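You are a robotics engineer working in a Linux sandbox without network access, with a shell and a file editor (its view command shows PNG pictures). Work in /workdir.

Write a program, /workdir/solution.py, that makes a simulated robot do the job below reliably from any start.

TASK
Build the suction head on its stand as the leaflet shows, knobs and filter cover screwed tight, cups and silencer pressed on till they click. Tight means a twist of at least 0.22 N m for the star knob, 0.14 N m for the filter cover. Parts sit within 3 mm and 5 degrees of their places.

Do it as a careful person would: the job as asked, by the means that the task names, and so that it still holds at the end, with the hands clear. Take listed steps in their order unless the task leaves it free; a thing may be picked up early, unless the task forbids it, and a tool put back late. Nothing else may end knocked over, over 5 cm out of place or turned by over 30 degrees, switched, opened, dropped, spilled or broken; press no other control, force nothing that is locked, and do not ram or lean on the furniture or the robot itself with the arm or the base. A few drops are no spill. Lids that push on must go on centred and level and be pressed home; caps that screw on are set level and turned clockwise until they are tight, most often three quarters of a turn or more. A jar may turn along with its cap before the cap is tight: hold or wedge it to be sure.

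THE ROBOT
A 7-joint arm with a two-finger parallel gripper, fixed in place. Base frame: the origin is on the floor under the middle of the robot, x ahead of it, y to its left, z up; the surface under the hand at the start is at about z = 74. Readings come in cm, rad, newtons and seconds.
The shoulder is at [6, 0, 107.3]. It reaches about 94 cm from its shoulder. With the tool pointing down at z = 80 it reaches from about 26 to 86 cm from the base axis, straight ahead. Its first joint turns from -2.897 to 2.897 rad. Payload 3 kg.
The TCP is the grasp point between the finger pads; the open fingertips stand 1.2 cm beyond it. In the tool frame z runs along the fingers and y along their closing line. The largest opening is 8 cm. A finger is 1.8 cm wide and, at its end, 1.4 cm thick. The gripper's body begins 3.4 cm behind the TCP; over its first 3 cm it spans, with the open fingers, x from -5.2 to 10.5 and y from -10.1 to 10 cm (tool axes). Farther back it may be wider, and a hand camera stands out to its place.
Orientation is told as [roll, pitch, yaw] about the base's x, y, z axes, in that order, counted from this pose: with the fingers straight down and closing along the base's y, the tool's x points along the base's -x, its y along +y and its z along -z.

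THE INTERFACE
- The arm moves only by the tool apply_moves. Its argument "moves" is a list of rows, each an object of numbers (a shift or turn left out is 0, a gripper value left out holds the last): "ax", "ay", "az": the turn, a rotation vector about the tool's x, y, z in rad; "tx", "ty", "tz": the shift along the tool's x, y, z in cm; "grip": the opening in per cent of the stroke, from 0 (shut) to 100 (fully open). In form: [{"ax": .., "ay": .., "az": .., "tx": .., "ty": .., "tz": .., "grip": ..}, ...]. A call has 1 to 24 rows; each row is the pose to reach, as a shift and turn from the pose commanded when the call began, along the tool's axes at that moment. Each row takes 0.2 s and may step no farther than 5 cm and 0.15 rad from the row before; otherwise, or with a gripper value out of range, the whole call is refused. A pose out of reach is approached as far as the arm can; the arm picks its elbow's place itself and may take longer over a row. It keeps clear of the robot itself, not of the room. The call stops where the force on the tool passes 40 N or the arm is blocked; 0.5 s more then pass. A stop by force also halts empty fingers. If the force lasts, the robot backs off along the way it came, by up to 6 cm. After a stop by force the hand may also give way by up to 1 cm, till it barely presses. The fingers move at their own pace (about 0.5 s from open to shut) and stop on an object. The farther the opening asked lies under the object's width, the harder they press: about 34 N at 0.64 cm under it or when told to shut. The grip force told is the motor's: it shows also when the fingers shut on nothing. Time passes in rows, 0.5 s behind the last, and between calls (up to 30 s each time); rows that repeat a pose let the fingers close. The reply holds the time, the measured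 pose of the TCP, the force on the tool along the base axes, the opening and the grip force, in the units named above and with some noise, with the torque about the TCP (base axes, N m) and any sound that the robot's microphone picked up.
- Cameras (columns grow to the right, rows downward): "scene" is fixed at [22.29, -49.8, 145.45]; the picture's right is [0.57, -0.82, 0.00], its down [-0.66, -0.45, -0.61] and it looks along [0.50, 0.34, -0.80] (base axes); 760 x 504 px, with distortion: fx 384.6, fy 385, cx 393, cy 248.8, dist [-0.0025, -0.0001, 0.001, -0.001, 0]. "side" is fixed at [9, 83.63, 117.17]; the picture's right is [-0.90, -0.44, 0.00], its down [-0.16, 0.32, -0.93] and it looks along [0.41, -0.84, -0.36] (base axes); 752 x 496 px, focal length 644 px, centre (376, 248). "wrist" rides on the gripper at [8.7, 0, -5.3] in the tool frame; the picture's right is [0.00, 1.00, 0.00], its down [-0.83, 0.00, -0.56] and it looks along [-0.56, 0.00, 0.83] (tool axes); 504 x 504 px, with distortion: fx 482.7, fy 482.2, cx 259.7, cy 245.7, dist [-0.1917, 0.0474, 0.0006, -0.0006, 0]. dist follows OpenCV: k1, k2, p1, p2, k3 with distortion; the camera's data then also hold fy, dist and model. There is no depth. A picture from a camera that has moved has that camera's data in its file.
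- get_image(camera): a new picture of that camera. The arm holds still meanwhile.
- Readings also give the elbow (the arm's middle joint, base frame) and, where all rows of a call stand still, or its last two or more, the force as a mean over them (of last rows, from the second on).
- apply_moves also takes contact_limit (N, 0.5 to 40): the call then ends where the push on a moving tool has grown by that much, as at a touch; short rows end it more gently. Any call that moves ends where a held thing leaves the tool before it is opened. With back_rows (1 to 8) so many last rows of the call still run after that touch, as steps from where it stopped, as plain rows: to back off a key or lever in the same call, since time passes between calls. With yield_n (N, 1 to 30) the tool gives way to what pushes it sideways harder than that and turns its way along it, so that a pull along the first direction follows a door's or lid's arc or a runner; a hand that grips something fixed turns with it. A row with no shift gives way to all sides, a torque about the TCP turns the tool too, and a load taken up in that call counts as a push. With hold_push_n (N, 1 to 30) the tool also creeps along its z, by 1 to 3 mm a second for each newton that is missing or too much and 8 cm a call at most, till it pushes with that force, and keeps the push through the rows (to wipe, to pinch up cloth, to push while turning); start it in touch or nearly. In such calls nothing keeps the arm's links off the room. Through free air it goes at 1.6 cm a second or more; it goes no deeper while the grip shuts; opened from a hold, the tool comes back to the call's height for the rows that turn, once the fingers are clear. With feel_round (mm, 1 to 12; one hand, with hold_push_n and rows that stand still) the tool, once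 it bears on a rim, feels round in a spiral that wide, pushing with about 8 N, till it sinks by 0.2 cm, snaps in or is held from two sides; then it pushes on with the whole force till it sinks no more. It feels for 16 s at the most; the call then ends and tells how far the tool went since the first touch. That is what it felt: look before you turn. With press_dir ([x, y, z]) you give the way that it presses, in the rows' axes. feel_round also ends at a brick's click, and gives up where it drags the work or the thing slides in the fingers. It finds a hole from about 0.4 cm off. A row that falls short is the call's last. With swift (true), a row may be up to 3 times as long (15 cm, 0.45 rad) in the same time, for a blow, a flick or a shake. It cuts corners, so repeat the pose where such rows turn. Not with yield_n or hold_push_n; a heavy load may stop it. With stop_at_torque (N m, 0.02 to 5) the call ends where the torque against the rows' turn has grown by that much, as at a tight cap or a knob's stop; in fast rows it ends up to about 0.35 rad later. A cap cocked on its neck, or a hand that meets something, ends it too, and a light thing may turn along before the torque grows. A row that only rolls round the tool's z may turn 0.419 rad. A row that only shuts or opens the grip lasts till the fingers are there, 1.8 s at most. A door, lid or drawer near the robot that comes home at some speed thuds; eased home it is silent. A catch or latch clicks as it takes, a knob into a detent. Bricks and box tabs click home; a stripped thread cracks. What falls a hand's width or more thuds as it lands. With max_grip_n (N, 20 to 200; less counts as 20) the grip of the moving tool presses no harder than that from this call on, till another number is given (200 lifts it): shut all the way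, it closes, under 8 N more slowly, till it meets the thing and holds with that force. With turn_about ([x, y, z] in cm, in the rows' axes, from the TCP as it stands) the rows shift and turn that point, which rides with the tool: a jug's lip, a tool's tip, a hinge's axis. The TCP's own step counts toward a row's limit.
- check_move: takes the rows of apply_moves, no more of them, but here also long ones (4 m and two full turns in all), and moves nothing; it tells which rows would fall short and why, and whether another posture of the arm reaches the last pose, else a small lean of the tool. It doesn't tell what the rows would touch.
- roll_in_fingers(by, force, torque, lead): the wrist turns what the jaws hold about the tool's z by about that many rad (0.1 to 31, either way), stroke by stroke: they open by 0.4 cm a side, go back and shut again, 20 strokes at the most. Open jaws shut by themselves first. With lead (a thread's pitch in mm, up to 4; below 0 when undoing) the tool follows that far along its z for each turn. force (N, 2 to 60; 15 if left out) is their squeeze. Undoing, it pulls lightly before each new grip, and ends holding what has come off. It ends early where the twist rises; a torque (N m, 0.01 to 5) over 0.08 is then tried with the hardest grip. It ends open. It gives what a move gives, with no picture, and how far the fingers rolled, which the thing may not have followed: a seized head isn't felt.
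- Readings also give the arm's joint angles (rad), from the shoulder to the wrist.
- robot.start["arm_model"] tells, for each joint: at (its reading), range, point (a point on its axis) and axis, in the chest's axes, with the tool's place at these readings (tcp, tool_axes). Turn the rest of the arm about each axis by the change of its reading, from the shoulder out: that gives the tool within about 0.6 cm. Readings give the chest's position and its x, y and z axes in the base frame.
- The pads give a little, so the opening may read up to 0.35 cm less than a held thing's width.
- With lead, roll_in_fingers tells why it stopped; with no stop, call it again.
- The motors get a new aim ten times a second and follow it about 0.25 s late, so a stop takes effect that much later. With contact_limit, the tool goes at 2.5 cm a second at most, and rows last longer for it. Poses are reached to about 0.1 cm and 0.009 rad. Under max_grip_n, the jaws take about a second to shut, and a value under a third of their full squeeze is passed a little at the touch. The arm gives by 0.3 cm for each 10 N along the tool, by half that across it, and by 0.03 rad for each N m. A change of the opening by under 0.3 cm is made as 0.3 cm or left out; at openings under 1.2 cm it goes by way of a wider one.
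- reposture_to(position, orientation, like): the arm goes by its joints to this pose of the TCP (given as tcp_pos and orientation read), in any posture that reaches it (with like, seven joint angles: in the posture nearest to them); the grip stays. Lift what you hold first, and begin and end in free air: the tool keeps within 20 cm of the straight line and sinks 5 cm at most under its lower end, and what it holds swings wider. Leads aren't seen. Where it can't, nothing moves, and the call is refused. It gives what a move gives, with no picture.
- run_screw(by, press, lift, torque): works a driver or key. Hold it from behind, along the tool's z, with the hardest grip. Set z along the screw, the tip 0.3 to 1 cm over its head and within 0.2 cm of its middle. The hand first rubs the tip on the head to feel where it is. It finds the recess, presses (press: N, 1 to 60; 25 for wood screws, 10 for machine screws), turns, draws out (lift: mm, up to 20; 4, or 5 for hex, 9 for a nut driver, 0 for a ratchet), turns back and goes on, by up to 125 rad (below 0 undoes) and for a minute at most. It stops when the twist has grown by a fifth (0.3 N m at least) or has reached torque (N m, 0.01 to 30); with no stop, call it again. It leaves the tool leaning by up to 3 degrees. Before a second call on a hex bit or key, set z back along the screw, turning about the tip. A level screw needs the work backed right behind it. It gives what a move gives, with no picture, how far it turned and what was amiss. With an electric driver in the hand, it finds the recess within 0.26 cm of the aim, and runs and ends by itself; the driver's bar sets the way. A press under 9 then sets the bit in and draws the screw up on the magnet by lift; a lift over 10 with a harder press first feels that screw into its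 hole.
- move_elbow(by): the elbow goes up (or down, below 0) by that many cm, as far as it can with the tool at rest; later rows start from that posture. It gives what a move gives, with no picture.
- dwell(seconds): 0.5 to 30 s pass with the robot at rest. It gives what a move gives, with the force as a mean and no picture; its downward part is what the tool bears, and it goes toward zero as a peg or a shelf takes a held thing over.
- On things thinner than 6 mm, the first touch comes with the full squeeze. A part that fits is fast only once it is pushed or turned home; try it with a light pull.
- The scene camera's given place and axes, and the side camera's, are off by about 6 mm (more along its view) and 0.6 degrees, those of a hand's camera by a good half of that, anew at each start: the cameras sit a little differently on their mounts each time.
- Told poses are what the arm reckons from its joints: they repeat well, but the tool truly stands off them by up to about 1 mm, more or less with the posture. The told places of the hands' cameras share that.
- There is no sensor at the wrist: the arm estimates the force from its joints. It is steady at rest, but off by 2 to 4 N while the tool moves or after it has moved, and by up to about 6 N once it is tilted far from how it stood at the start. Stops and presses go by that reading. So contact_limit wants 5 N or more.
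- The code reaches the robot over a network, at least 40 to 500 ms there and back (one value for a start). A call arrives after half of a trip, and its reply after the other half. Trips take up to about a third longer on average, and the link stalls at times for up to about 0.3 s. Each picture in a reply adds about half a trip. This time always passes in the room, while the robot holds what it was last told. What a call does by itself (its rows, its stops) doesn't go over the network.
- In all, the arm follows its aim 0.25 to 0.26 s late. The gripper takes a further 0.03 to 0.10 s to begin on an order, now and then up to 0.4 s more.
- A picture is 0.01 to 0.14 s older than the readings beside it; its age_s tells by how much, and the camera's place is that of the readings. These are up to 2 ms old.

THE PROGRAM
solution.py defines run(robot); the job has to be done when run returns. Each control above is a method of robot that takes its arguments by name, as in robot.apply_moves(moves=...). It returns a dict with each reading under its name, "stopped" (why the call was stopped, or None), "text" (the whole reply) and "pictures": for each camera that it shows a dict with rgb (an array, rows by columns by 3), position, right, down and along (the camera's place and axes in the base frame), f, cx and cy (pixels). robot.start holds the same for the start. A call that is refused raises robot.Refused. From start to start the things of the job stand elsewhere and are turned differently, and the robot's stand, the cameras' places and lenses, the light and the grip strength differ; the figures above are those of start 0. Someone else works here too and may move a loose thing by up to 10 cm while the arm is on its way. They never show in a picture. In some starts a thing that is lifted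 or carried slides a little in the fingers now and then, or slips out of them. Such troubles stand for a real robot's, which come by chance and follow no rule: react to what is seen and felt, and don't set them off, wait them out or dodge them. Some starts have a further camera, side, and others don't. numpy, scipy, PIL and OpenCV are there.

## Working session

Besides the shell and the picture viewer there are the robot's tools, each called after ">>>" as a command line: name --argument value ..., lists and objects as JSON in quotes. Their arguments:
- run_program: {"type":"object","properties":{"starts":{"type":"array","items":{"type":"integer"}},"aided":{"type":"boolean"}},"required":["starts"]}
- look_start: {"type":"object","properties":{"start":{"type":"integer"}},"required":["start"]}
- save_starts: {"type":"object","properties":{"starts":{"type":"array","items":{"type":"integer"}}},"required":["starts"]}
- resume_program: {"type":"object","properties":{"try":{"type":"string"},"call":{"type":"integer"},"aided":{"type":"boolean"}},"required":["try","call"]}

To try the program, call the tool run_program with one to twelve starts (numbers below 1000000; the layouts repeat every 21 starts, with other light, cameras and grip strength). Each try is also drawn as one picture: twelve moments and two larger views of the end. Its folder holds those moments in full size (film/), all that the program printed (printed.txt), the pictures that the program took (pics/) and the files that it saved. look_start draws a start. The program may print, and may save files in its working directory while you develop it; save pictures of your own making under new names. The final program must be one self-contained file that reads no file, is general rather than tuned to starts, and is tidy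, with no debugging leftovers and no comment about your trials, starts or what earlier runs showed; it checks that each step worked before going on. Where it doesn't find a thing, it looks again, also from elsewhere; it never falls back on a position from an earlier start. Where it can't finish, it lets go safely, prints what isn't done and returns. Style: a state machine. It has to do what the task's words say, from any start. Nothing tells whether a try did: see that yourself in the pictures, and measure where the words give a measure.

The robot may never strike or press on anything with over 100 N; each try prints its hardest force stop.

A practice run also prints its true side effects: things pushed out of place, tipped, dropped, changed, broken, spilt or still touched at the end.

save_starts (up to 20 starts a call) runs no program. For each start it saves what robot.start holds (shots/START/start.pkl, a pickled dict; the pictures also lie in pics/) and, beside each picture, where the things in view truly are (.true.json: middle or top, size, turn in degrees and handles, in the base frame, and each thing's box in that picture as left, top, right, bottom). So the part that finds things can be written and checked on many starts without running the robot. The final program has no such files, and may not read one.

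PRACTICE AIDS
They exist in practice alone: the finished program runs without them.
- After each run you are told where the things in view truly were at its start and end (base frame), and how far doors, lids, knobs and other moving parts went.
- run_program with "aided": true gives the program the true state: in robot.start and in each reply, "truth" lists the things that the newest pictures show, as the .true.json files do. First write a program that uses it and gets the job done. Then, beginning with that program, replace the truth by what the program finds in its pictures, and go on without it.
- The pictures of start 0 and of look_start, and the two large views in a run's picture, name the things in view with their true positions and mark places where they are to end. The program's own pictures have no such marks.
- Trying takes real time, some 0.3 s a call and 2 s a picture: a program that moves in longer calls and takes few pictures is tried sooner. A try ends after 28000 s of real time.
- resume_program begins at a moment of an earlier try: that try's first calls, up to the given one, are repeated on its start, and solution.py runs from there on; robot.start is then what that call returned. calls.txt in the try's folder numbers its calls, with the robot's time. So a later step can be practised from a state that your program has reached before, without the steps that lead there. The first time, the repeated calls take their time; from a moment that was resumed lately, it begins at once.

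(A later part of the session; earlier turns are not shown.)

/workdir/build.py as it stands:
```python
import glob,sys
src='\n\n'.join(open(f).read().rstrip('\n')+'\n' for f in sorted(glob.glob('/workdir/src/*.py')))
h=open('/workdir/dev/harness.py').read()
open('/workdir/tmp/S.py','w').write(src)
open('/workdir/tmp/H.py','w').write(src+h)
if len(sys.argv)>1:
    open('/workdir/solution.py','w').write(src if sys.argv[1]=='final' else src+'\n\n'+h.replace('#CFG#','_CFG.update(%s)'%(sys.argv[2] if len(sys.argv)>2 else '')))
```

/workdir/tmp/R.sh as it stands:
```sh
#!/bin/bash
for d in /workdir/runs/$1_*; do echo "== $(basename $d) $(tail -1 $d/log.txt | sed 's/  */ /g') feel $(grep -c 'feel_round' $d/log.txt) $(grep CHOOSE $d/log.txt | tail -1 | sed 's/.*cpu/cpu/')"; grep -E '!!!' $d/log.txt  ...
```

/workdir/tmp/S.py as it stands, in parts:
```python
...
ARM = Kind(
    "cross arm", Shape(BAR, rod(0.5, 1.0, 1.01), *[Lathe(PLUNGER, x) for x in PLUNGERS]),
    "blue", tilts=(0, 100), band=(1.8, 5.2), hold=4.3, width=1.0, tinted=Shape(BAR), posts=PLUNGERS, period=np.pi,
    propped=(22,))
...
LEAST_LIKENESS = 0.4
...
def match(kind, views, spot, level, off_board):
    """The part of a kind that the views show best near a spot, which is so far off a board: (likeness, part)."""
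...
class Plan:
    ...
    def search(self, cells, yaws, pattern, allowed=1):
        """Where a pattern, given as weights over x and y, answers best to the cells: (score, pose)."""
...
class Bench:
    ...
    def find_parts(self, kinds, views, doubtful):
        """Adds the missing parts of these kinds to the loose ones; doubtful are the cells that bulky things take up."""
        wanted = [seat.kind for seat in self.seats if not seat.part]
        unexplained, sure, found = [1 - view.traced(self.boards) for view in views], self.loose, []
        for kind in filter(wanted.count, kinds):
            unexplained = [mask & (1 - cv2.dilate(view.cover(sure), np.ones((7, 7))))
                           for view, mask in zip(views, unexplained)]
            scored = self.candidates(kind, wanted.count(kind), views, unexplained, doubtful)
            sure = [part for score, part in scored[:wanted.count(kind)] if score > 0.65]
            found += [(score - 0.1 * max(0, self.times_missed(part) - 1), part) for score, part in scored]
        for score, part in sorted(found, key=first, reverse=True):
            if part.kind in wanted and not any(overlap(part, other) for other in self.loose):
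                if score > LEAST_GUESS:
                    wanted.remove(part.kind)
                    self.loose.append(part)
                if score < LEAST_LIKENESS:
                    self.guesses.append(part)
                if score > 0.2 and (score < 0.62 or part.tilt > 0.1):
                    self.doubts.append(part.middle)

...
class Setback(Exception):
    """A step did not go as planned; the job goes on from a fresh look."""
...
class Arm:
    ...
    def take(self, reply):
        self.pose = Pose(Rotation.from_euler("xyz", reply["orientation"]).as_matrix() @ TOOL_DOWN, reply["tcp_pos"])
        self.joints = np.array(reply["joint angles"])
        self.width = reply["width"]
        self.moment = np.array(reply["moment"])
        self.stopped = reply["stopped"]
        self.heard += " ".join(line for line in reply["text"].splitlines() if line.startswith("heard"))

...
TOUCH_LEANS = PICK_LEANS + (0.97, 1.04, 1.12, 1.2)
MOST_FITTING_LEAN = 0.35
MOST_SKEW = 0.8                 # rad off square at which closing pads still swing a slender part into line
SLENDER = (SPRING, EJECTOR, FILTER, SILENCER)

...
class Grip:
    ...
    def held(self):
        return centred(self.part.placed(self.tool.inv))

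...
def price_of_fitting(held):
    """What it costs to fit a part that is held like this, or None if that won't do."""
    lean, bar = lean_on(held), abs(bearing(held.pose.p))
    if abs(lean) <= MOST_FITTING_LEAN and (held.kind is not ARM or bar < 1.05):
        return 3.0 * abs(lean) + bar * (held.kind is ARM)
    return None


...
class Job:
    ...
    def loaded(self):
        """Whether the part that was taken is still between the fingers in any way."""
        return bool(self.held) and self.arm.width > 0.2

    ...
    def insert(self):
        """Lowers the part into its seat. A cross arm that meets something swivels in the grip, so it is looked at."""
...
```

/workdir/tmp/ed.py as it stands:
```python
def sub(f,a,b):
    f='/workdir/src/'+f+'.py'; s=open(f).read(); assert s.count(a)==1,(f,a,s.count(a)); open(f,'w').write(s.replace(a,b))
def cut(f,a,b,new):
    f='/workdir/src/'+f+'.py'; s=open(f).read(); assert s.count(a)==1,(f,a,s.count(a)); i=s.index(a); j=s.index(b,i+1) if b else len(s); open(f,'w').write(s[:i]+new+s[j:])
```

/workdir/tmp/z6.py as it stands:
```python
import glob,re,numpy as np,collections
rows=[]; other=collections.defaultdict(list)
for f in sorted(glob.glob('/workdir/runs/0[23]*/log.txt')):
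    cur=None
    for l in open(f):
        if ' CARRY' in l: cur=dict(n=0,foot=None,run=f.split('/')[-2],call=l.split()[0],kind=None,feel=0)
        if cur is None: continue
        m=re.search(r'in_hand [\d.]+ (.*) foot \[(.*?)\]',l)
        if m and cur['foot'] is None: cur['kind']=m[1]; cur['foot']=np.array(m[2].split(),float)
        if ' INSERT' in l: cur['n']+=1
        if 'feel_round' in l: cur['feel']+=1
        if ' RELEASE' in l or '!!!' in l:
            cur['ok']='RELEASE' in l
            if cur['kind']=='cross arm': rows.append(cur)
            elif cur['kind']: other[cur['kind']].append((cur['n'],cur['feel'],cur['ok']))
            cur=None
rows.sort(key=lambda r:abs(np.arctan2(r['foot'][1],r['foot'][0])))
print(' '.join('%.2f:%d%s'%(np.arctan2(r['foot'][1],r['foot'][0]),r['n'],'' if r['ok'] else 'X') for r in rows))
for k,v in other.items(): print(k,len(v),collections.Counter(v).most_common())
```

```bash
cd /workdir; python3 - <<'E'
import sys; sys.path.insert(0,'tmp')
from ed import *
sub('f_plan',"(held.kind is not ARM or bar < 1.05)","(held.kind is not ARM or bar < MOST_BAR_SWING)")
sub('f_plan',"MOST_FITTING_LEAN = 0.35\n","MOST_FITTING_LEAN = 0.35\nMOST_BAR_SWING = 0.75           # rad by which a held cross arm may point aside, so that the camera sees enough of it\n")
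sub('e_arm',"""        self.width = reply["width"]\n""","""        self.width, self.squeeze = reply["width"], reply["finger_force"]\n""")
sub('g_job',"return bool(self.held) and self.arm.width > 0.2","return bool(self.held) and self.arm.width > 0.2 and self.arm.squeeze > 3.0")
sub('g_job',"""        if score < LEAST_LIKENESS:
            raise Setback(f"the {part.kind.name} did not stay""","""        if score < LEAST_LIKENESS + 0.08:
            raise Setback(f"the {part.kind.name} did not stay""")
E
python3 build.py; awk 'length>120' src/*.py; ls data | head -40 | tr '\n' ' '; 
python3 - <<'E'
import glob,re
lo=[]
for f in glob.glob('/workdir/runs/03[123]*/log.txt'):
    st=None
    for l in open(f):
        m=re.match(r'\s*\d+\s+[\d.]+\s+([A-Z_]+)\s*$',l)
        if m: st=m[1]
        m=re.search(r' w ([\d.]+) g (\d+)',l)
        if m and st in ('CARRY','ALIGN','INSERT','GRASP') and float(m[1])>0.2: lo.append((int(m[2]),st,f.split('/')[-2],l.split()[0],m[1]))
lo.sort(); print(lo[:25])
E
```

```text
1.pkl 10.pkl 11.pkl 12.pkl 13.pkl 14.pkl 15.pkl 16.pkl 17.pkl 18.pkl 19.pkl 2.pkl 20.pkl 21.pkl 3.pkl 4.pkl 5.pkl 6.pkl 7.pkl 8.pkl 9.pkl c1.pkl c10.pkl c11.pkl c12.pkl c13.pkl c14.pkl c15.pkl c16.pkl c17.pkl c18.pkl c19.pkl c2.pkl c20.pkl c21.pkl c3.pkl c4.pkl c5.pkl c6.pkl c7.pkl [(0, 'CARRY', '033_start122', '902', '2.49'), (0, 'GRASP', '032_start111', '576', '2.90'), (0, 'GRASP', '032_start114', '369', '4.86'), (0, 'GRASP', '033_start121', '209', '3.18'), (0, 'GRASP', '033_start122', '899', '2.49'), (0, 'GRASP', '033_start122', '900', '2.49'), (0, 'GRASP', '033_start122', '901', '2.49'), (21, 'CARRY', '033_start123', '903', '2.69'), (21, 'INSERT', '032_start116', '848', '2.65'), (21, 'INSERT', '032_start116', '849', '2.65'), (22, 'ALIGN', '032_start116', '845', '2.65'),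 (22, 'ALIGN', '033_start123', '885', '2.69'), (22, 'ALIGN', '033_start123', '905', '2.69'), (22, 'ALIGN', '033_start124', '751', '2.69'), (22, 'CARRY', '032_start116', '843', '2.65'), (22, 'CARRY', '033_start123', '883', '2.69'), (22, 'CARRY', '033_start124', '774', '2.69'), (22, 'GRASP', '032_start116', '76', '2.65'), (22, 'GRASP', '032_start116', '840', '2.65'), (22, 'GRASP', '032_start116', '841', '2.65'), (22, 'GRASP', '032_start116', '842', '2.65'), (22, 'GRASP', '033_start123', '880', '2.73'), (22, 'GRASP', '033_start123', '881', '2.69'), (22, 'GRASP', '033_start123', '882', '2.69'), (22, 'GRASP', '033_start123', '900', '2.69')]
```

```bash
cd /workdir/tmp; (A=1 timeout 560 python3 t25.py 0 1 2 3 4 5 6 7 8 9 10 > o1.txt 2>&1 &); A=1 timeout 560 python3 t25.py 11 12 13 14 15 16 17 18 19 20 > o2.txt 2>&1; sleep 5; cat o1.txt o2.txt | cut -c1-420
```

```text
Traceback (most recent call last):
  File "/workdir/tmp/t25.py", line 51, in <module>
    for i in map(int,sys.argv[1:]): sim(i)
                                    ~~~^^^
  File "/workdir/tmp/t25.py", line 12, in sim
    B=bench(i); a=A(); a.robot=A(); a.robot.start=raw(i)['start']; pl=Planner(a); S=Strategy(pl,B); out=[]; stat=np.zeros(3); t0=time.time()
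  File "/workdir/tmp/t25.py", line 6, in bench
    C,tr,cl,table,lf,loose=pickle.load(open(f'/workdir/data/c{i}.pkl','rb')); c=pickle.load(open('/workdir/data/cal.pkl','rb'))[i]
                                       ~~~~^^^^^^^^^^^^^^^^^^^^^^^^^^^^^^^^
FileNotFoundError: [Errno 2] No such file or directory: '/workdir/data/c0.pkl'
11 37s lifts 23 len 850 height 15.8 resc P cup 0>0(0.30>0.30 s0.00) resc DRAG coll filt(-0.15>-0.15) filt(0.15>0.15) P sile 179>90(0.92>-0.29 s0.36) P sile 89>0(-0.48>0.94 s0.15) spri(-0.15>-0.15) missing spring coll(-0.30>-0.30) coll(0.30>0.30) P coll 0>0(0.45>0.45 s0.00)
12 44s lifts 24 len 851 height 15.9 resc P sile 90>90(0.60>0.60 s0.00) resc P spri 0>0(-0.30>-0.30 s0.00) resc P spri 0>0(0.45>0.45 s0.00) P sile 89>0(-0.48>1.00 s0.09) spri(-0.15>-0.15) coll(0.15>0.15)
13 44s lifts 24 len 918 height 16.3 resc P spri 0>0(0.60>0.60 s0.00) resc P spri 0>0(0.00>0.00 s0.00) P sile 89>0(0.75>-0.58 s0.24) coll(0.15>0.15) coll(0.15>0.15) cup(0.30>0.30) P cup 0>0(0.45>0.45 s0.00)
14 35s lifts 28 len 1221 height 15.5 resc P coll 0>0(0.00>0.00 s0.00) resc P coll 0>0(0.60>0.60 s0.00) P ejec 90>90(0.15>0.15 s0.00) P ejec 89>0(-0.42>1.03 s0.12) filt(0.30>0.30) P sile 90>90(0.15>0.15 s0.00) P sile 89>0(-0.30>1.03 s0.24) cros(0.15>0.15) spri(0.30>0.30) missing spring P coll 46>0(0.15>-0.52 s0.15) P coll 46>0(0.30>-0.49 s0.03) P cup 0>0(-0.42>-0.42 s0.00)
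15 31s lifts 24 len 906 height 16.2 resc P cup 0>0(0.30>0.30 s0.00) filt(0.30>0.30) P sile 122>90(0.15>-0.41 s0.00) P sile 89>0(-0.30>1.03 s0.24) cros(0.15>0.15) star(-0.15>-0.15) coll(-0.30>-0.30) cup(-0.15>-0.15) P cup 0>0(0.85>0.85 s0.00)
16 33s lifts 25 len 901 height 15.2 resc P cup 59>0(-0.30>0.75 s0.00) resc P spri 0>0(-0.42>-0.42 s0.00) filt(-0.15>-0.15) P sile 179>90(0.92>-0.29 s0.36) P sile 89>0(-0.30>1.03 s0.24) P star 0>0(-0.42>-0.42 s0.00) coll(-0.30>-0.30)
17 96s lifts 27 len 1156 height 16.3 resc P ejec 0>0(0.00>0.00 s0.00) resc P spri 0>0(-0.30>-0.30 s0.00) resc P coll 0>0(0.60>0.60 s0.00) resc P spri 0>0(0.46>0.46 s0.00) filt(0.30>0.30) missing filter cover P sile 179>90(0.92>-0.29 s0.36) P sile 89>0(-0.48>0.94 s0.15) spri(0.15>0.15) spri(0.15>0.15) P spri 0>0(0.75>0.75 s0.00) cup(0.15>0.15) P cup 0>0(-0.42>-0.42 s0.00)
18 48s lifts 26 len 1030 height 16.6 resc P star 0>0(0.60>0.60 s0.00) resc DRAG spri filt(-0.15>-0.15) P sile 61>90(-0.39>-0.57 s0.39) P sile 90>0(-0.48>0.94 s0.15) P star 0>0(-0.48>-0.48 s0.00) P spri 89>90(0.60>0.60 s0.00) P spri 89>0(-0.42>0.97 s0.18) cup(-0.30>-0.30)
19 78s lifts 28 len 1123 height 16.3 resc P cup 0>0(0.15>0.15 s0.00) resc P coll 0>0(0.60>0.60 s0.00) resc P spri 0>0(-0.15>-0.15 s0.00) resc P spri 0>0(0.41>0.41 s0.00) P sile 179>90(0.92>-0.29 s0.36) P sile 89>0(-0.42>1.03 s0.12) spri(-0.15>-0.15) P spri 0>0(-0.42>-0.42 s0.00) coll(0.15>0.15) coll(-0.15>-0.15) P coll 0>0(0.60>0.60 s0.00)
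20 105s lifts 33 len 1374 height 15.8 resc P cup 0>0(-0.30>-0.30 s0.00) resc P spri 0>0(0.15>0.15 s0.00) resc P cros 0>0(0.00>0.00 s0.00) resc DRAG ejec resc P spri 0>0(-0.31>-0.30 s0.00) P filt 0>0(0.00>-0.00 s0.00) P ejec 90>0(-0.30>1.15 s0.12) P sile 179>90(0.92>-0.29 s0.36) P sile 89>0(0.85>-0.54 s0.18) P coll 0>0(0.00>-0.00 s0.00) P spri 89>90(0.00>0.00 s0.00) P spri 89>0(-0.48>0.97 s0.12) P coll 89>0(0.85>-0.51
```

```bash
cd /workdir/tmp; (A=1 timeout 560 python3 t25.py 1 2 3 4 5  > o1.txt 2>&1 &); A=1 timeout 560 python3 t25.py 6 7 8 9 10 21 > o2.txt 2>&1; sleep 20; cat o1.txt o2.txt | cut -c1-460
```

```text
1 20s lifts 23 len 818 height 16.6 P sile 90>0(-0.42>0.94 s0.21) P cros 0>0(0.30>0.30 s0.00) spri(0.15>0.15) spri(0.15>0.15) P coll 0>0(0.60>0.60 s0.00) cup(0.15>0.15)
2 56s lifts 32 len 1218 height 15.6 resc P coll 0>0(0.45>0.45 s0.00) resc P spri 0>0(0.30>0.30 s0.00) resc P filt 0>0(0.30>0.30 s0.00) resc P spri 0>0(0.30>0.30 s0.00) P sile 90>90(0.00>0.00 s0.00) P sile 89>0(-0.30>1.03 s0.24) P cros 0>0(-0.15>-0.15 s0.00) P star 0>0(-0.53>-0.53 s0.00) P cup 0>0(0.00>0.00 s0.00) P coll 0>0(0.75>0.75 s0.00) cup(-0.30>-0.30) P cup 59>60(0.60>0.60 s0.00) P cup 60>0(0.29>-0.60 s0.15)
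3 38s lifts 25 len 897 height 15.7 resc P spri 0>0(0.30>0.30 s0.00) resc P cros 0>0(0.00>-0.00 s0.00) resc P spri 89>0(-0.42>0.97 s0.18) P sile 90>90(-0.00>-0.00 s0.00) P sile 89>0(-0.30>1.03 s0.24) coll(-0.30>-0.30)
4 27s lifts 27 len 1238 height 16.2 P ejec 90>90(0.45>0.45 s0.00) P ejec 89>0(-0.42>1.15 s0.00) P sile 90>90(0.00>-0.00 s0.00) P sile 89>0(-0.42>0.94 s0.21) star(-0.15>-0.15) spri(-0.15>-0.15) P spri 0>0(0.75>0.75 s0.00) P cup 0>0(0.45>0.45 s0.00) P cup 0>0(0.75>0.75 s0.00)
5 68s lifts 29 len 1048 height 15.9 resc P coll 0>0(0.60>0.60 s0.00) resc P coll 0>0(0.45>0.45 s0.00) resc P spri 0>0(0.15>0.15 s0.00) resc P cros 0>0(0.00>-0.00 s0.00) resc P sile 179>90(0.92>-0.29 s0.36) P filt 89>90(0.15>0.15 s0.00) P filt 89>0(-0.53>1.01 s0.03) P sile 89>0(-0.30>1.03 s0.24) spri(-0.15>-0.15) spri(-0.15>-0.15) coll(-0.15>-0.15) coll(-0.15>-0.15) cup(-0.30>-0.30) P cup 0>0(-0.42>-0.42 s0.00)
6 32s lifts 25 len 960 height 15.4 resc P star 0>0(0.30>0.30 s0.00) resc P filt 0>0(0.00>-0.00 s0.00) filt(0.30>0.30) P sile 90>90(0.60>0.60 s0.00) P sile 89>0(-0.42>1.03 s0.12) cros(-0.15>-0.15) P coll 0>0(0.60>0.60 s0.00) cup(-0.15>-0.15)
7 43s lifts 25 len 990 height 16.5 resc P spri 0>0(0.75>0.75 s0.00) resc P cros 0>0(0.15>0.15 s0.00) resc P coll 0>0(0.60>0.60 s0.00) P sile 90>0(-0.48>0.94 s0.15) spri(0.30>0.30) spri(0.15>0.15) spri(-0.15>-0.15) coll(-0.30>-0.30) P coll 0>0(-0.48>-0.48 s0.00)
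8 40s lifts 26 len 859 height 15.4 resc P cup 0>0(-0.42>-0.42 s0.00) resc P spri 0>0(0.30>0.30 s0.00) P sile 90>0(-0.53>0.92 s0.12) P cros 0>0(0.45>0.45 s0.00) spri(-0.30>-0.30) P spri 0>0(0.75>0.75 s0.00) coll(0.45>-0.35) cup(-0.15>-0.15) P cup 0>0(-0.53>-0.53 s0.00)
9 31s lifts 25 len 815 height 14.8 resc P coll 0>0(-0.42>-0.42 s0.00) resc P spri 0>0(-0.42>-0.42 s0.00) P filt 0>0(-0.48>-0.48 s0.00) P sile 90>0(0.85>-0.54 s0.18) cros(-0.15>-0.15) star(0.15>0.15) P star 0>0(0.75>0.75 s0.00) cup(0.15>0.15) cup(0.15>0.15) cup(0.15>0.15)
10 30s lifts 23 len 849 height 16.4 resc P cup 0>0(0.30>0.30 s0.00) resc P coll 0>0(-0.15>-0.15 s0.00) ejec(-0.15>-0.15) filt(-0.15>-0.15) P sile 90>0(-0.42>0.94 s0.21) star(0.30>0.30) spri(-0.15>-0.15) missing spring coll(-0.15>-0.15) P coll 0>0(0.75>0.75 s0.00)
21 27s lifts 24 len 875 height 16.9 P sile 90>90(-0.15>-0.15 s0.00) P sile 89>0(-0.48>0.94 s0.15) cros(0.30>0.30) spri(0.15>0.15) coll(0.30>0.30) P coll 0>0(0.60>0.60 s0.00) P cup 0>0(0.60>0.60 s0.00)
```

```bash
cd /workdir; cp -r src tmp/src_034; python3 build.py dev "most=10, keep_study=False"
```

```text
(no output)
```

>>> run_program --starts '[129,130,131,133,134,136,137,146,149]'

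```text
start 129: the program ran to its end; ended at 1575 s after 816 calls; force stops 0; side effects: none; picture: runs/034_start129/film.png
truly, at the start (base frame, cm): cross arm middle [52.3, 31.4, 77.1], turned -57.0 degrees; plunger spring middle [41.2, 57.8, 75.3], turned -118.0 degrees; brass collar middle [24.4, 45.4, 74.5], turned 89.0 degrees; plunger spring middle [41.3, 34.7, 74.7], turned -38.0 degrees; brass collar middle [1.4, 67.7, 74.5], turned -117.0 degrees; cross arm middle [62.5, 29.8, 77.1], turned -30.0 degrees; plunger spring middle [30.0, 67.3, 76.3], turned -149.0 degrees; brass collar middle [17.0, 46.3, 74.5], turned 35.0 degrees; plunger spring middle [28.6, 35.4, 75.3], turned 76.0 degrees; brass collar middle [14.0, 52.8, 74.5], turned -65.0 degrees; filter element middle [53.0, 6.2, 75.5], turned 20.0 degrees; vacuum ejector middle [72.6, 29.6, 76.1], turned 22.0 degrees; star knob middle [42.5, 20.0, 75.2], turned -8.0 degrees; bellows cup middle [21.2, 57.0, 76.3], turned -146.0 degrees; bellows cup middle [50.0, 56.5, 75.3], turned 26.0 degrees; star knob middle [50.9, 16.8, 75.2], turned 16.0 degrees
truly, at the end (base frame, cm): cross arm middle [35.7, 50.6, 84.1], turned -46.0 degrees; plunger spring middle [44.6, 32.6, 83.9], turned -166.0 degrees; brass collar middle [44.6, 32.5, 85.7], turned 90.0 degrees; plunger spring middle [53.8, 41.7, 83.9], turned 98.0 degrees; brass collar middle [40.4, 55.1, 85.7], turned -147.0 degrees; cross arm middle [49.2, 37.1, 84.1], turned -45.0 degrees; plunger spring middle [40.4, 55.1, 83.9], turned 120.0 degrees; brass collar middle [53.8, 41.8, 85.7], turned 5.0 degrees; plunger spring middle [31.0, 46.0, 83.9], turned 76.0 degrees; brass collar middle [31.1, 46.0, 85.7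], turned -81.0 degrees; filter element middle [40.7, 45.6, 83.3], turned -84.0 degrees; vacuum ejector middle [44.9, 41.4, 83.1], turned 52.0 degrees; star knob middle [49.1, 37.1, 83.4], turned -73.0 degrees; bellows cup middle [53.8, 41.7, 87.6], turned 155.0 degrees; bellows cup middle [44.6, 32.5, 87.6], turned -109.0 degrees; star knob middle [35.7, 50.6, 83.4], turned 24.0 degrees
Setback in grasp: the fingers did not get the filter element right
The suction head is built.

start 130: the program ran to its end; ended at 2039 s after 846 calls; force stops 0; side effects: none; picture: runs/034_start130/film.png
truly, at the start (base frame, cm): cross arm middle [59.4, 31.2, 77.1], turned -45.0 degrees; plunger spring middle [22.4, 76.4, 75.3], turned 150.0 degrees; brass collar middle [16.8, 74.3, 74.5], turned -24.0 degrees; plunger spring middle [11.6, 48.2, 75.3], turned -141.0 degrees; brass collar middle [59.3, 48.4, 74.5], turned 118.0 degrees; cross arm middle [58.3, 19.4, 77.1], turned 139.0 degrees; plunger spring middle [37.9, 52.3, 75.3], turned 174.0 degrees; brass collar middle [13.5, 60.7, 75.5], turned -16.0 degrees; plunger spring middle [33.3, 35.7, 75.3], turned 67.0 degrees; brass collar middle [17.5, 54.7, 75.5], turned -129.0 degrees; filter element middle [65.3, 44.0, 75.5], turned -100.0 degrees; vacuum ejector middle [69.1, 26.9, 75.1], turned -138.0 degrees; star knob middle [41.4, 17.8, 75.2], turned -64.0 degrees; bellows cup middle [26.2, 38.5, 75.3], turned 84.0 degrees; bellows cup middle [16.3, 43.9, 75.3], turned -58.0 degrees; star knob middle [39.1, 29.8, 75.2], turned -66.0 degrees
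truly, at the end (base frame, cm): cross arm middle [52.6, 33.6, 84.1], turned -45.0 degrees; plunger spring middle [34.6, 42.5, 83.9], turned 75.0 degrees; brass collar middle [43.9, 51.6, 85.7], turned -40.0 degrees; plunger spring middle [57.3, 38.2, 83.9], turned 174.0 degrees; brass collar middle [48.1, 29.0, 85.7], turned 102.0 degrees; cross arm middle [39.2, 47.0, 84.1], turned 134.0 degrees; plunger spring middle [43.9, 51.6, 83.9], turned -10.0 degrees; brass collar middle [34.6, 42.5, 85.7], turned -10.0 degrees; plunger spring middle [48.0, 29.0, 83.9], turned 53.0 degrees; brass collar middle [57.3, 38.2, 85.7], turned -174.0 degrees; filter element middle [44.2, 42.1, 83.3], turned -84.0 degrees; vacuum ejector middle [48.5, 37.8, 83.1], turned 21.0 degrees; star knob middle [39.2, 47.0, 83.4], turned -71.0 degrees; bellows cup middle [48.0, 29.0, 87.6], turned 54.0 degrees; bellows cup middle [57.2, 38.2, 87.6], turned -84.0 degrees; star knob middle [52.7, 33.6, 83.4], turned -114.0 degrees
Setback in carry: the collar has slipped out
The suction head is built.

start 131: the program ran to its end; ended at 1742 s after 858 calls; force stops 0; side effects: none; picture: runs/034_start131/film.png
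truly, at the start (base frame, cm): cross arm middle [47.1, 23.3, 77.1], turned 48.0 degrees; plunger spring middle [15.8, 45.3, 75.3], turned 120.0 degrees; brass collar middle [25.8, 51.9, 74.5], turned -70.0 degrees; plunger spring middle [34.2, 33.0, 75.3], turned -25.0 degrees; brass collar middle [19.9, 48.1, 74.5], turned -16.0 degrees; cross arm middle [54.2, 51.3, 77.1], turned 46.0 degrees; plunger spring middle [34.9, 63.1, 75.3], turned -31.0 degrees; brass collar middle [31.8, 59.8, 74.5], turned -163.0 degrees; plunger spring middle [17.7, 77.4, 76.3], turned -41.0 degrees; brass collar middle [18.0, 70.9, 75.5], turned -100.0 degrees; filter element middle [62.7, 11.3, 74.9], turned -35.0 degrees; vacuum ejector middle [75.3, 24.1, 77.1], turned 38.0 degrees; star knob middle [63.1, 36.9, 75.2], turned 175.0 degrees; bellows cup middle [5.4, 56.1, 75.3], turned -64.0 degrees; bellows cup middle [13.5, 82.7, 75.3], turned 43.0 degrees; star knob middle [57.7, 21.4, 76.2], turned 132.0 degrees
truly, at the end (base frame, cm): 
Setback in grasp: the fingers did not get the cup right
The suction head is built.

start 133: the program ran to its end; ended at 1609 s after 745 calls; force stops 0; side effects: none; picture: runs/034_start133/film.png
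truly, at the start (base frame, cm): cross arm middle [41.7, 13.9, 77.1], turned 0.0 degrees; plunger spring middle [37.5, 10.1, 75.3], turned -62.0 degrees; brass collar middle [50.7, 22.2, 74.5], turned -80.0 degrees; plunger spring middle [59.6, 22.0, 75.3], turned 106.0 degrees; brass collar middle [70.1, 26.9, 74.5], turned 142.0 degrees; cross arm middle [49.5, -3.8, 77.1], turned 34.0 degrees; plunger spring middle [66.5, 7.2, 75.3], turned 87.0 degrees; brass collar middle [80.0, 42.2, 74.5], turned 114.0 degrees; plunger spring middle [80.0, 34.1, 75.3], turned -9.0 degrees; brass collar middle [65.7, 14.7, 74.5], turned 87.0 degrees; filter element middle [60.6, -15.3, 75.5], turned -73.0 degrees; vacuum ejector middle [63.0, -7.1, 76.1], turned -54.0 degrees; star knob middle [71.9, 0.5, 75.2], turned -52.0 degrees; bellows cup middle [57.3, 58.2, 75.3], turned 111.0 degrees; bellows cup middle [48.9, 40.7, 76.3], turned -23.0 degrees; star knob middle [76.5, -26.7, 75.2], turned 67.0 degrees
truly, at the end (base frame, cm): cross arm middle [56.1, 20.6, 84.1], turned -90.0 degrees; plunger spring middle [62.5, 1.5, 83.9], turned -76.0 degrees; brass collar middle [62.4, 1.6, 85.7], turned -108.0 degrees; plunger spring middle [49.5, 20.5, 83.9], turned 151.0 degrees; brass collar middle [49.6, 20.6, 85.7], turned 156.0 degrees; cross arm middle [55.9, 1.5, 84.1], turned 90.0 degrees; plunger spring middle [49.4, 1.5, 83.9], turned 73.0 degrees; brass collar middle [62.6, 20.5, 85.7], turned -79.0 degrees; plunger spring middle [62.5, 20.5, 83.9], turned 23.0 degrees; brass collar middle [49.5, 1.5, 85.7], turned -59.0 degrees; filter element middle [56.1, 13.5, 83.3], turned 17.0 degrees; vacuum ejector middle [56.0, 7.5, 83.1], turned -39.0 degrees; star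 knob middle [56.0, 1.5, 83.4], turned -81.0 degrees; bellows cup middle [62.6, 20.6, 87.6], turned 81.0 degrees; bellows cup middle [62.4, 1.5, 87.6], turned -24.0 degrees; star knob middle [56.0, 20.5, 83.4], turned 63.0 degrees
The suction head is built.

start 134: the program ran to its end; ended at 1701 s after 781 calls; force stops 0; side effects: none; picture: runs/034_start134/film.png
truly, at the start (base frame, cm): cross arm middle [60.2, 34.1, 77.1], turned -72.0 degrees; plunger spring middle [57.2, 56.3, 75.3], turned -146.0 degrees; brass collar middle [14.8, 51.6, 74.5], turned 80.0 degrees; plunger spring middle [45.4, 57.2, 75.3], turned 126.0 degrees; brass collar middle [23.6, 48.7, 75.1], turned -98.0 degrees; cross arm middle [37.0, 31.1, 77.1], turned 56.0 degrees; plunger spring middle [36.6, 82.9, 75.3], turned -78.0 degrees; brass collar middle [24.0, 41.7, 74.5], turned -49.0 degrees; plunger spring middle [45.4, 34.9, 75.3], turned -60.0 degrees; brass collar middle [28.0, 56.6, 75.5], turned 127.0 degrees; filter element middle [46.3, 23.1, 75.5], turned 81.0 degrees; vacuum ejector middle [50.4, 26.3, 76.1], turned -132.0 degrees; star knob middle [79.4, 30.8, 75.2], turned 127.0 degrees; bellows cup middle [13.4, 75.1, 75.3], turned -176.0 degrees; bellows cup middle [35.7, 48.9, 75.3], turned 67.0 degrees; star knob middle [59.5, 18.7, 75.2], turned 17.0 degrees
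truly, at the end (base frame, cm): cross arm middle [42.8, 50.6, 84.1], turned -45.0 degrees; plunger spring middle [38.3, 45.9, 83.9], turned 94.0 degrees; brass collar middle [47.4, 55.3, 85.7], turned 50.0 degrees; plunger spring middle [60.9, 41.8, 83.9], turned 61.0 degrees; brass collar middle [60.9, 41.7, 85.7], turned 44.0 degrees; cross arm middle [56.2, 37.2, 84.1], turned 135.0 degrees; plunger spring middle [47.5, 55.2, 83.9], turned 14.0 degrees; brass collar middle [51.7, 32.6, 85.7], turned -79.0 degrees; plunger spring middle [51.6, 32.6, 83.9], turned -60.0 degrees; brass collar middle [38.2, 45.9, 85.7], turned 158.0 degrees; filter element middle [47.7, 45.6, 83.3], turned 141.0 degrees; vacuum ejector middle [52.0, 41.4, 83.1], turned -132.0 degrees; star knob middle [42.8, 50.6, 83.4], turned 113.0 degrees; bellows cup middle [38.3, 46.0, 87.6], turned 155.0 degrees; bellows cup middle [51.6, 32.6, 87.6], turned 80.0 degrees; star knob middle [56.2, 37.1, 83.4], turned 9.0 degrees
The suction head is built.

start 136: the program ran to its end; ended at 1684 s after 871 calls; force stops 0; side effects: none; picture: runs/034_start136/film.png
truly, at the start (base frame, cm): cross arm middle [51.2, -6.3, 77.1], turned -37.0 degrees; plunger spring middle [47.2, 23.9, 75.3], turned -67.0 degrees; brass collar middle [48.2, 48.3, 74.5], turned 102.0 degrees; plunger spring middle [81.0, 12.8, 75.3], turned -14.0 degrees; brass collar middle [76.0, 53.1, 74.5], turned 165.0 degrees; cross arm middle [71.9, -17.2, 77.1], turned -98.0 degrees; plunger spring middle [65.0, 46.9, 74.7], turned 0.0 degrees; brass collar middle [58.2, 19.6, 74.5], turned 7.0 degrees; plunger spring middle [81.4, 26.5, 75.3], turned -95.0 degrees; brass collar middle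 [74.1, 26.9, 75.5], turned 75.0 degrees; filter element middle [57.2, 8.9, 75.5], turned 36.0 degrees; vacuum ejector middle [86.4, -15.6, 76.1], turned -137.0 degrees; star knob middle [76.9, -6.9, 75.2], turned -42.0 degrees; bellows cup middle [48.1, 37.9, 75.3], turned -63.0 degrees; bellows cup middle [75.9, 33.1, 76.3], turned -139.0 degrees; star knob middle [77.4, -26.8, 75.2], turned 22.0 degrees
truly, at the end (base frame, cm): cross arm middle [66.0, -3.5, 84.1], turned -91.0 degrees; plunger spring middle [72.5, -3.6, 83.9], turned -120.0 degrees; brass collar middle [59.4, 15.6, 85.7], turned 84.0 degrees; plunger spring middle [59.5, -3.5, 83.9], turned -23.0 degrees; brass collar middle [72.5, 15.5, 85.7], turned -121.0 degrees; cross arm middle [65.9, 15.5, 84.1], turned -90.0 degrees; plunger spring middle [72.5, 15.5, 83.9], turned 22.0 degrees; brass collar middle [59.6, -3.4, 85.7], turned 19.0 degrees; plunger spring middle [59.5, 15.6, 83.9], turned -98.0 degrees; brass collar middle [72.5, -3.6, 85.7], turned 134.0 degrees; filter element middle [66.0, 8.5, 83.3], turned 21.0 degrees; vacuum ejector middle [66.0, 2.6, 83.1], turned -137.0 degrees; star knob middle [66.0, -3.5, 83.4], turned -127.0 degrees; bellows cup middle [72.4, 15.5, 87.6], turned -76.0 degrees; bellows cup middle [59.4, 15.6, 87.6], turned 146.0 degrees; star knob middle [66.0, 15.5, 83.4], turned 7.0 degrees
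The suction head is built.

start 137: the program ran to its end; ended at 1875 s after 860 calls; force stops 0; side effects: none; picture: runs/034_start137/film.png
truly, at the start (base frame, cm): cross arm middle [84.4, 13.1, 77.1], turned -140.0 degrees; plunger spring middle [34.3, 30.9, 75.3], turned -49.0 degrees; brass collar middle [44.0, 29.2, 74.5], turned 150.0 degrees; plunger spring middle [38.6, 50.0, 76.3], turned -119.0 degrees; brass collar middle [18.8, 46.5, 75.5], turned 52.0 degrees; cross arm middle [68.2, 5.4, 77.1], turned -39.0 degrees; plunger spring middle [35.0, 25.1, 75.3], turned -177.0 degrees; brass collar middle [64.1, 30.2, 74.5], turned 169.0 degrees; plunger spring middle [59.9, 26.4, 76.3], turned 146.0 degrees; brass collar middle [60.3, 34.5, 74.5], turned 70.0 degrees; filter element middle [88.2, -5.1, 75.5], turned -10.0 degrees; vacuum ejector middle [50.4, 12.8, 76.1], turned -96.0 degrees; star knob middle [78.0, -17.1, 75.2], turned 107.0 degrees; bellows cup middle [32.3, 62.4, 76.3], turned 138.0 degrees; bellows cup middle [26.6, 44.9, 76.3], turned 9.0 degrees; star knob middle [74.0, 21.9, 75.2], turned -122.0 degrees
truly, at the end (base frame, cm): cross arm middle [46.3, 32.8, 84.1], turned 135.0 degrees; plunger spring middle [41.7, 28.2, 83.9], turned -35.0 degrees; brass collar middle [64.5, 24.1, 85.7], turned -165.0 degrees; plunger spring middle [50.9, 37.4, 83.9], turned -90.0 degrees; brass collar middle [41.7, 28.2, 85.7], turned 16.0 degrees; cross arm middle [59.8, 19.5, 84.1], turned -45.0 degrees; plunger spring middle [64.4, 24.1, 83.9], turned -131.0 degrees; brass collar middle [55.2, 14.8, 85.7], turned 121.0 degrees; plunger spring middle [55.3, 14.9, 83.9], turned 128.0 degrees; brass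 collar middle [50.9, 37.4, 85.7], turned -33.0 degrees; filter element middle [51.2, 27.9, 83.3], turned 19.0 degrees; vacuum ejector middle [55.5, 23.7, 83.1], turned -81.0 degrees; star knob middle [46.3, 32.9, 83.4], turned 129.0 degrees; bellows cup middle [64.4, 24.1, 87.6], turned 93.0 degrees; bellows cup middle [55.2, 14.9, 87.6], turned -6.0 degrees; star knob middle [59.8, 19.4, 83.4], turned -101.0 degrees
The suction head is built.

start 146: the program ran to its end; ended at 2531 s after 1270 calls; force stops 1, the hardest at 40 N; side effects: none; picture: runs/034_start146/film.png
truly, at the start (base frame, cm): cross arm middle [54.5, -19.2, 77.1], turned 85.0 degrees; plunger spring middle [40.6, -6.9, 75.3], turned 63.0 degrees; brass collar middle [35.6, 25.9, 75.0], turned 83.0 degrees; plunger spring middle [47.9, -7.9, 76.3], turned 71.0 degrees; brass collar middle [65.6, 12.6, 74.5], turned 173.0 degrees; cross arm middle [68.3, -34.4, 77.1], turned 156.0 degrees; plunger spring middle [63.5, 13.1, 74.7], turned -178.0 degrees; brass collar middle [56.2, 16.7, 75.5], turned -92.0 degrees; plunger spring middle [66.3, 27.7, 75.3], turned 171.0 degrees; brass collar middle [65.4, -0.9, 74.5], turned 53.0 degrees; filter element middle [48.9, -31.7, 75.5], turned 145.0 degrees; vacuum ejector middle [54.7, -14.2, 75.1], turned 1.0 degrees; star knob middle [33.6, -51.6, 75.2], turned -138.0 degrees; bellows cup middle [45.9, 6.9, 75.3], turned -173.0 degrees; bellows cup middle [39.8, 36.8, 75.5], turned 20.0 degrees; star knob middle [45.1, -56.5, 75.2], turned 176.0 degrees
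truly, at the end (base frame, cm): cross arm middle [50.9, 5.5, 84.1], turned -90.0 degrees; plunger spring middle [57.4, -13.6, 83.9], turned -14.0 degrees; brass collar middle [57.4, 5.5, 85.7], turned 98.0 degrees; plunger spring middle [44.4, -13.4, 83.9], turned 68.0 degrees; brass collar middle [57.4, -13.6, 85.7], turned 138.0 degrees; cross arm middle [51.0, -13.5, 84.1], turned -91.0 degrees; plunger spring middle [57.5, 5.5, 83.9], turned -143.0 degrees; brass collar middle [44.4, 5.5, 85.7], turned -2.0 degrees; plunger spring middle [44.4, 5.4, 83.9], turned -172.0 degrees; brass collar middle [44.5, -13.5, 85.7], turned 38.0 degrees; filter element middle [50.9, -1.5, 83.3], turned -123.0 degrees; vacuum ejector middle [51.0, -7.5, 83.1], turned 40.0 degrees; star knob middle [51.0, -13.5, 83.4], turned -143.0 degrees; bellows cup middle [44.4, 5.5, 87.6], turned -148.0 degrees; bellows cup middle [44.5, -13.4, 87.6], turned -56.0 degrees; star knob middle [51.0, 5.5, 83.4], turned -158.0 degrees
Setback in reach_in: the fingers met something on the way to the ejector
Setback in drag: the ejector has stuck
Setback in approach: the arm fell short (None)
Setback in grasp: the fingers did not get the spring right
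The suction head is built.

start 149: the program ran to its end; ended at 1812 s after 893 calls; force stops 0; side effects: none; picture: runs/034_start149/film.png
truly, at the start (base frame, cm): cross arm middle [38.0, 35.4, 77.1], turned 33.0 degrees; plunger spring middle [36.2, 24.0, 75.3], turned 68.0 degrees; brass collar middle [41.7, 77.2, 74.5], turned -140.0 degrees; plunger spring middle [32.0, 45.8, 75.3], turned -96.0 degrees; brass collar middle [41.4, 52.2, 74.5], turned -120.0 degrees; cross arm middle [50.7, 22.0, 77.1], turned -95.0 degrees; plunger spring middle [44.0, 55.5, 75.3], turned -173.0 degrees; brass collar middle [28.3, 70.9, 75.5], turned -47.0 degrees; plunger spring middle [6.9, 54.1, 75.3], turned 90.0 degrees; brass collar middle [63.1, 45.9, 74.5], turned -38.0 degrees; filter element middle [68.7, 11.7, 76.5], turned 32.0 degrees; vacuum ejector middle [56.7, 12.3, 76.1], turned -93.0 degrees; star knob middle [81.7, 3.2, 75.2], turned 44.0 degrees; bellows cup middle [26.6, 46.6, 75.5], turned -149.0 degrees; bellows cup middle [43.0, 65.1, 75.3], turned -127.0 degrees; star knob middle [80.7, 43.4, 75.2], turned -142.0 degrees
truly, at the end (base frame, cm): cross arm middle [52.7, 33.6, 84.1], turned 136.0 degrees; plunger spring middle [57.2, 38.3, 83.9], turned 53.0 degrees; brass collar middle [43.8, 51.6, 85.7], turned -9.0 degrees; plunger spring middle [48.1, 28.9, 83.9], turned 34.0 degrees; brass collar middle [34.6, 42.4, 85.7], turned -154.0 degrees; cross arm middle [39.2, 46.9, 84.1], turned -45.0 degrees; plunger spring middle [43.8, 51.5, 83.9], turned 138.0 degrees; brass collar middle [57.2, 38.2, 85.7], turned -26.0 degrees; plunger spring middle [34.6, 42.3, 83.9], turned 79.0 degrees; brass collar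 middle [48.2, 28.9, 85.7], turned -39.0 degrees; filter element middle [44.2, 42.1, 83.3], turned 47.0 degrees; vacuum ejector middle [48.4, 37.8, 83.1], turned -93.0 degrees; star knob middle [52.7, 33.6, 83.4], turned 26.0 degrees; bellows cup middle [43.8, 51.6, 87.6], turned 52.0 degrees; bellows cup middle [34.6, 42.3, 87.6], turned -142.0 degrees; star knob middle [39.2, 47.0, 83.4], turned -123.0 degrees
Setback in park: the silencer has slipped out
The suction head is built.
```

View /workdir/runs/034_start131/film.png

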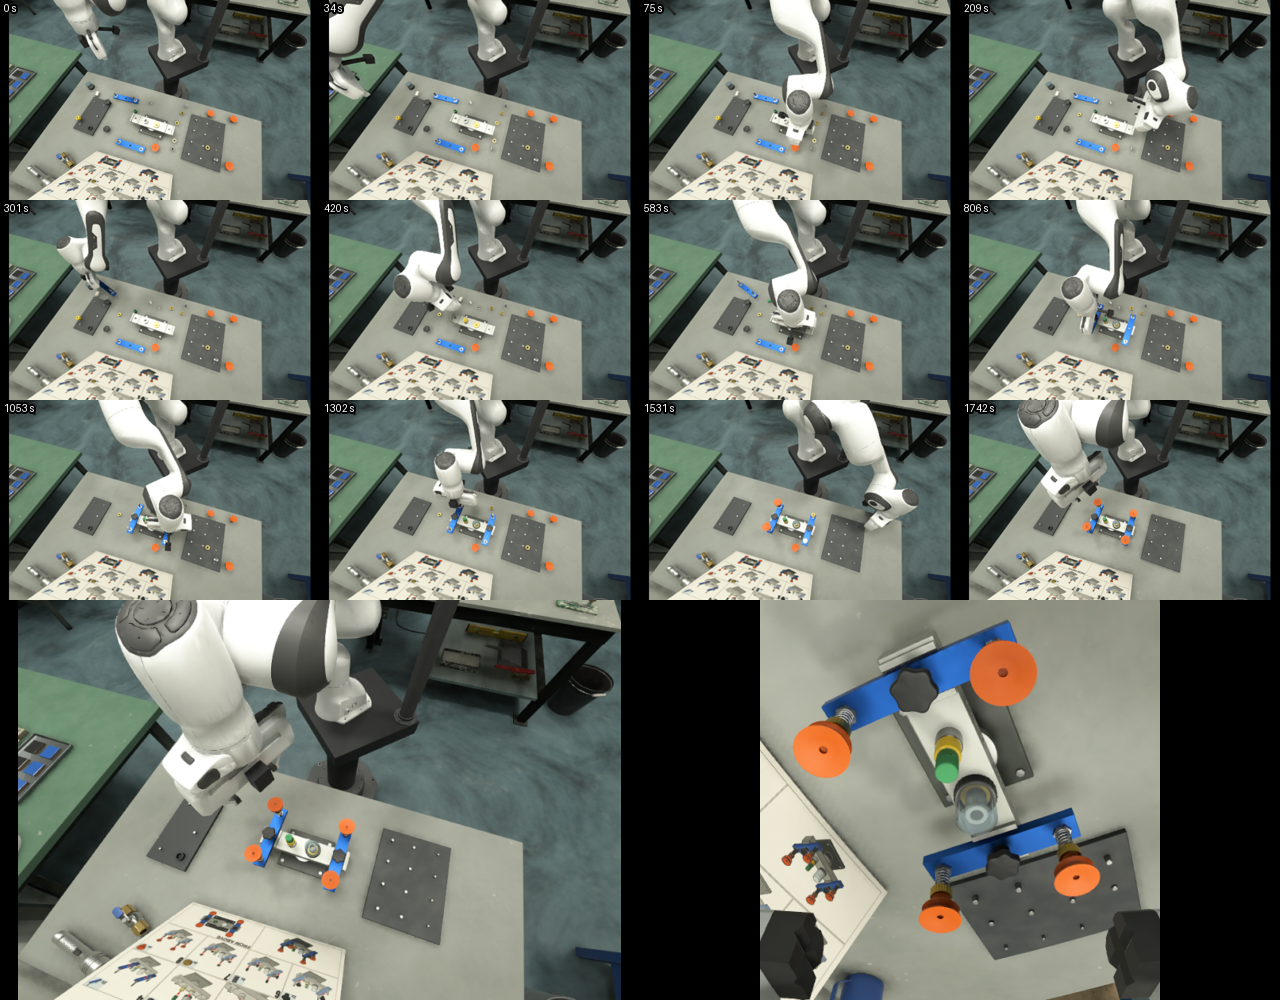

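```bash
cd /workdir; bash tmp/R.sh 034; tail -30 runs/034_start131/log.txt | sed 's/  */ /g' | cut -c1-200; python3 tmp/z6.py | head -1 | tr ' ' '\n' | tail -22 | tr '\n' ' '
```

```text
== 034_start129  816 1575.0 END 20 setbacks 1 turned [np.float64(19.1), np.float64(38.5), np.float64(38.7)] feel 5 cpu 147 mem 303
 140 309.5 !!! grasp Setback('the fingers did not get the filter element right') 
== 034_start130  846 2038.1 END 20 setbacks 1 turned [np.float64(19.2), np.float64(38.8), np.float64(38.9)] feel 5 cpu 95 mem 308
 629 1553.5 !!! carry Setback('the collar has slipped out') 
== 034_start131  858 1741.7 END 20 setbacks 1 turned [np.float64(19.1), np.float64(38.7), np.float64(38.7)] feel 6 cpu 132 mem 308
 759 1570.3 !!! grasp Setback('the fingers did not get the cup right') 
== 034_start133  745 1608.6 END 20 setbacks 0 turned [np.float64(19.2), np.float64(38.6), np.float64(39.0)] feel 5 cpu 92 mem 285
== 034_start134  781 1700.0 END 20 setbacks 0 turned [np.float64(19.1), np.float64(38.6), np.float64(38.8)] feel 6 cpu 103 mem 304
== 034_start136  871 1683.7 END 20 setbacks 0 turned [np.float64(19.5), np.float64(38.8), np.float64(39.5)] feel 7 cpu 100 mem 292
== 034_start137  860 1874.2 END 20 setbacks 0 turned [np.float64(19.3), np.float64(38.9), np.float64(38.9)] feel 6 cpu 155 mem 315
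== 034_start146 1270 2531.0 END 20 setbacks 4 turned [np.float64(19.1), np.float64(39.8), np.float64(38.9)] feel 5 cpu 323 mem 337
 134 331.1 !!! reach_in Setback('the fingers met something on the way to the ejector') 
 211 499.3 !!! drag Setback('the ejector has stuck') 
 471 1025.4 !!! approach Setback('the arm fell short (None)') 
 887 1819.2 !!! grasp Setback('the fingers did not get the spring right') 
== 034_start149  893 1811.5 END 20 setbacks 1 turned [np.float64(19.0), np.float64(38.5), np.float64(38.8)] feel 4 cpu 138 mem 306
 270 568.0 !!! park Setback('the silencer has slipped out') 
 842 1712.7 . apply 4 {'contact_limit': 6.0} [36.89 58.81 89.86] F [ 0. 1. -1.] Mz 0.03 w 3.78 g 35 q [ 1.1 0.5 0. 1.8 -0. 0.8 -0.2] 
 843 1714.1 . apply 8 {'contact_limit': 6.0} [36.9 58.83 89.58] F [ 0. 0. -0.] Mz 0.17 w 3.78 g 35 q [ 1.1 0.6 0. 1.8 -0. 0.8 -0.2] row 4: the force on the tool changed by as much as was asked
 844 1721.1 . apply 3 {'hold_push_n': 8.0, 'feel_round': 4.0} [36.82 58.71 88.89] F [ 1. 2. -1.] Mz 0.18 w 3.78 g 35 q [ 1.1 0.6 0. 1.8 -0. 0.8 -0.2] row 3: it sank and bears again, or is held from tw
 844 1721.1 . feel [2.793, -4.014] | the tool went since the first touch: [-0.05, -0.12, 0.04] | chest position: [0.01, 0.0, 107.3] | chest axes: [[1.0, -0.0001, 0.0], [0.0001, 1.0, 0.0], [0.0, 0.0, 1
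 844 1721.1 foot-target [-0.05 -0.06 -0.06]
 844 1721.1 RELEASE 
 845 1722.2 . apply 1 [36.81 58.7 88.87] F [ 1. 1. -1.] Mz 0.21 w 4.79 g 0 q [ 1.1 0.6 0. 1.8 -0. 0.8 -0.2] 
 846 1723.4 . apply 3 [36.86 58.84 92.57] F [-0. 0. -1.] Mz 0.03 w 4.79 g 0 q [ 1.1 0.5 0. 1.8 -0. 0.9 -0.2] 
 847 1723.4 seen_at cup 5.45 0.86
 847 1723.4 CHOOSE cpu 132 mem 308
 847 1723.4 PRESS 
 848 1725.9 . apply 6 [36.91 58.77 92.81] F [-0. 1. -1.] Mz 0.04 w 0.00 g 24 q [ 1.1 0.5 -0. 1.7 0. 0.9 0.3] 
 849 1727.4 . apply 4 [36.86 58.78 91.21] F [0. 1. 1.] Mz 0.12 w 0.00 g 25 q [ 1.1 0.5 -0. 1.7 0. 0.9 0.3] 
 850 1728.6 . apply 3 {'contact_limit': 24.0} [36.89 58.75 90.84] F [0. 1. 0.] Mz 0.17 w 0.00 g 24 q [ 1.1 0.5 -0. 1.7 0. 0.9 0.3] 
 851 1732.1 . apply 17 {'contact_limit': 24.0} [36.88 58.8 90.24] F [-0. 1. 2.] Mz 0.14 w 0.00 g 25 q [ 1.1 0.5 -0. 1.7 0. 0.9 0.3] row 14: the force on the tool changed by as much as was asked heard:
 852 1733.2 . apply 2 [36.84 58.75 92.75] F [-0. 0. -1.] Mz 0.17 w 0.00 g 25 q [ 1.1 0.5 -0. 1.7 0. 0.9 0.3] 
 852 1733.2 CHOOSE cpu 132 mem 308
 852 1733.2 INSPECT 
 853 1735.9 . apply 8 [ 29.68 47.58 106.26] F [ 1. 2. -1.] Mz 0.18 w 8.00 g 0 q [ 1.2 -0. -0.1 2.1 -0. 1. 1.2] 
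 855 1738.8 . apply 10 [ 33.72 39.79 106.3 ] F [-0. 3. -1.] Mz 0.06 w 8.00 g 0 q [ 1.1 -0.2 -0.2 2.3 -0. 1. 0. ] 
 857 1741.7 . apply 10 [ 42.44 38.82 106.3 ] F [-0. 1. 0.] Mz 0.06 w 8.00 g 0 q [ 1.1 -0. -0.3 2.1 -0. 1.1 -1.1] 
 858 1741.7 seen_at filter cover 7.0 0.71
 858 1741.7 seen_at silencer 3.35 0.88
 858 1741.7 seen_at star knob 8.0 0.78
 858 1741.7 seen_at star knob 8.0 0.71
 858 1741.7 seen_at cup 5.2 0.89
 858 1741.7 seen_at cup 5.2 0.84
 858 1741.7 seen_at cup 5.2 0.88
 858 1741.7 seen_at cup 5.2 0.85
 858 1741.7 END 20 setbacks 1 turned [np.float64(19.1), np.float64(38.7), np.float64(38.7)]
0.44:1 0.44:1 0.46:2 0.49:1 0.53:1 0.54:1 0.56:1 0.56:1 0.59:1 -0.60:1 0.60:1 -0.62:1 0.62:1 -0.63:1 -0.71:1 -0.90:4 -0.91:1 -0.95:1 -1.01:8X -1.05:8X -1.06:1 -1.12:0X 
```

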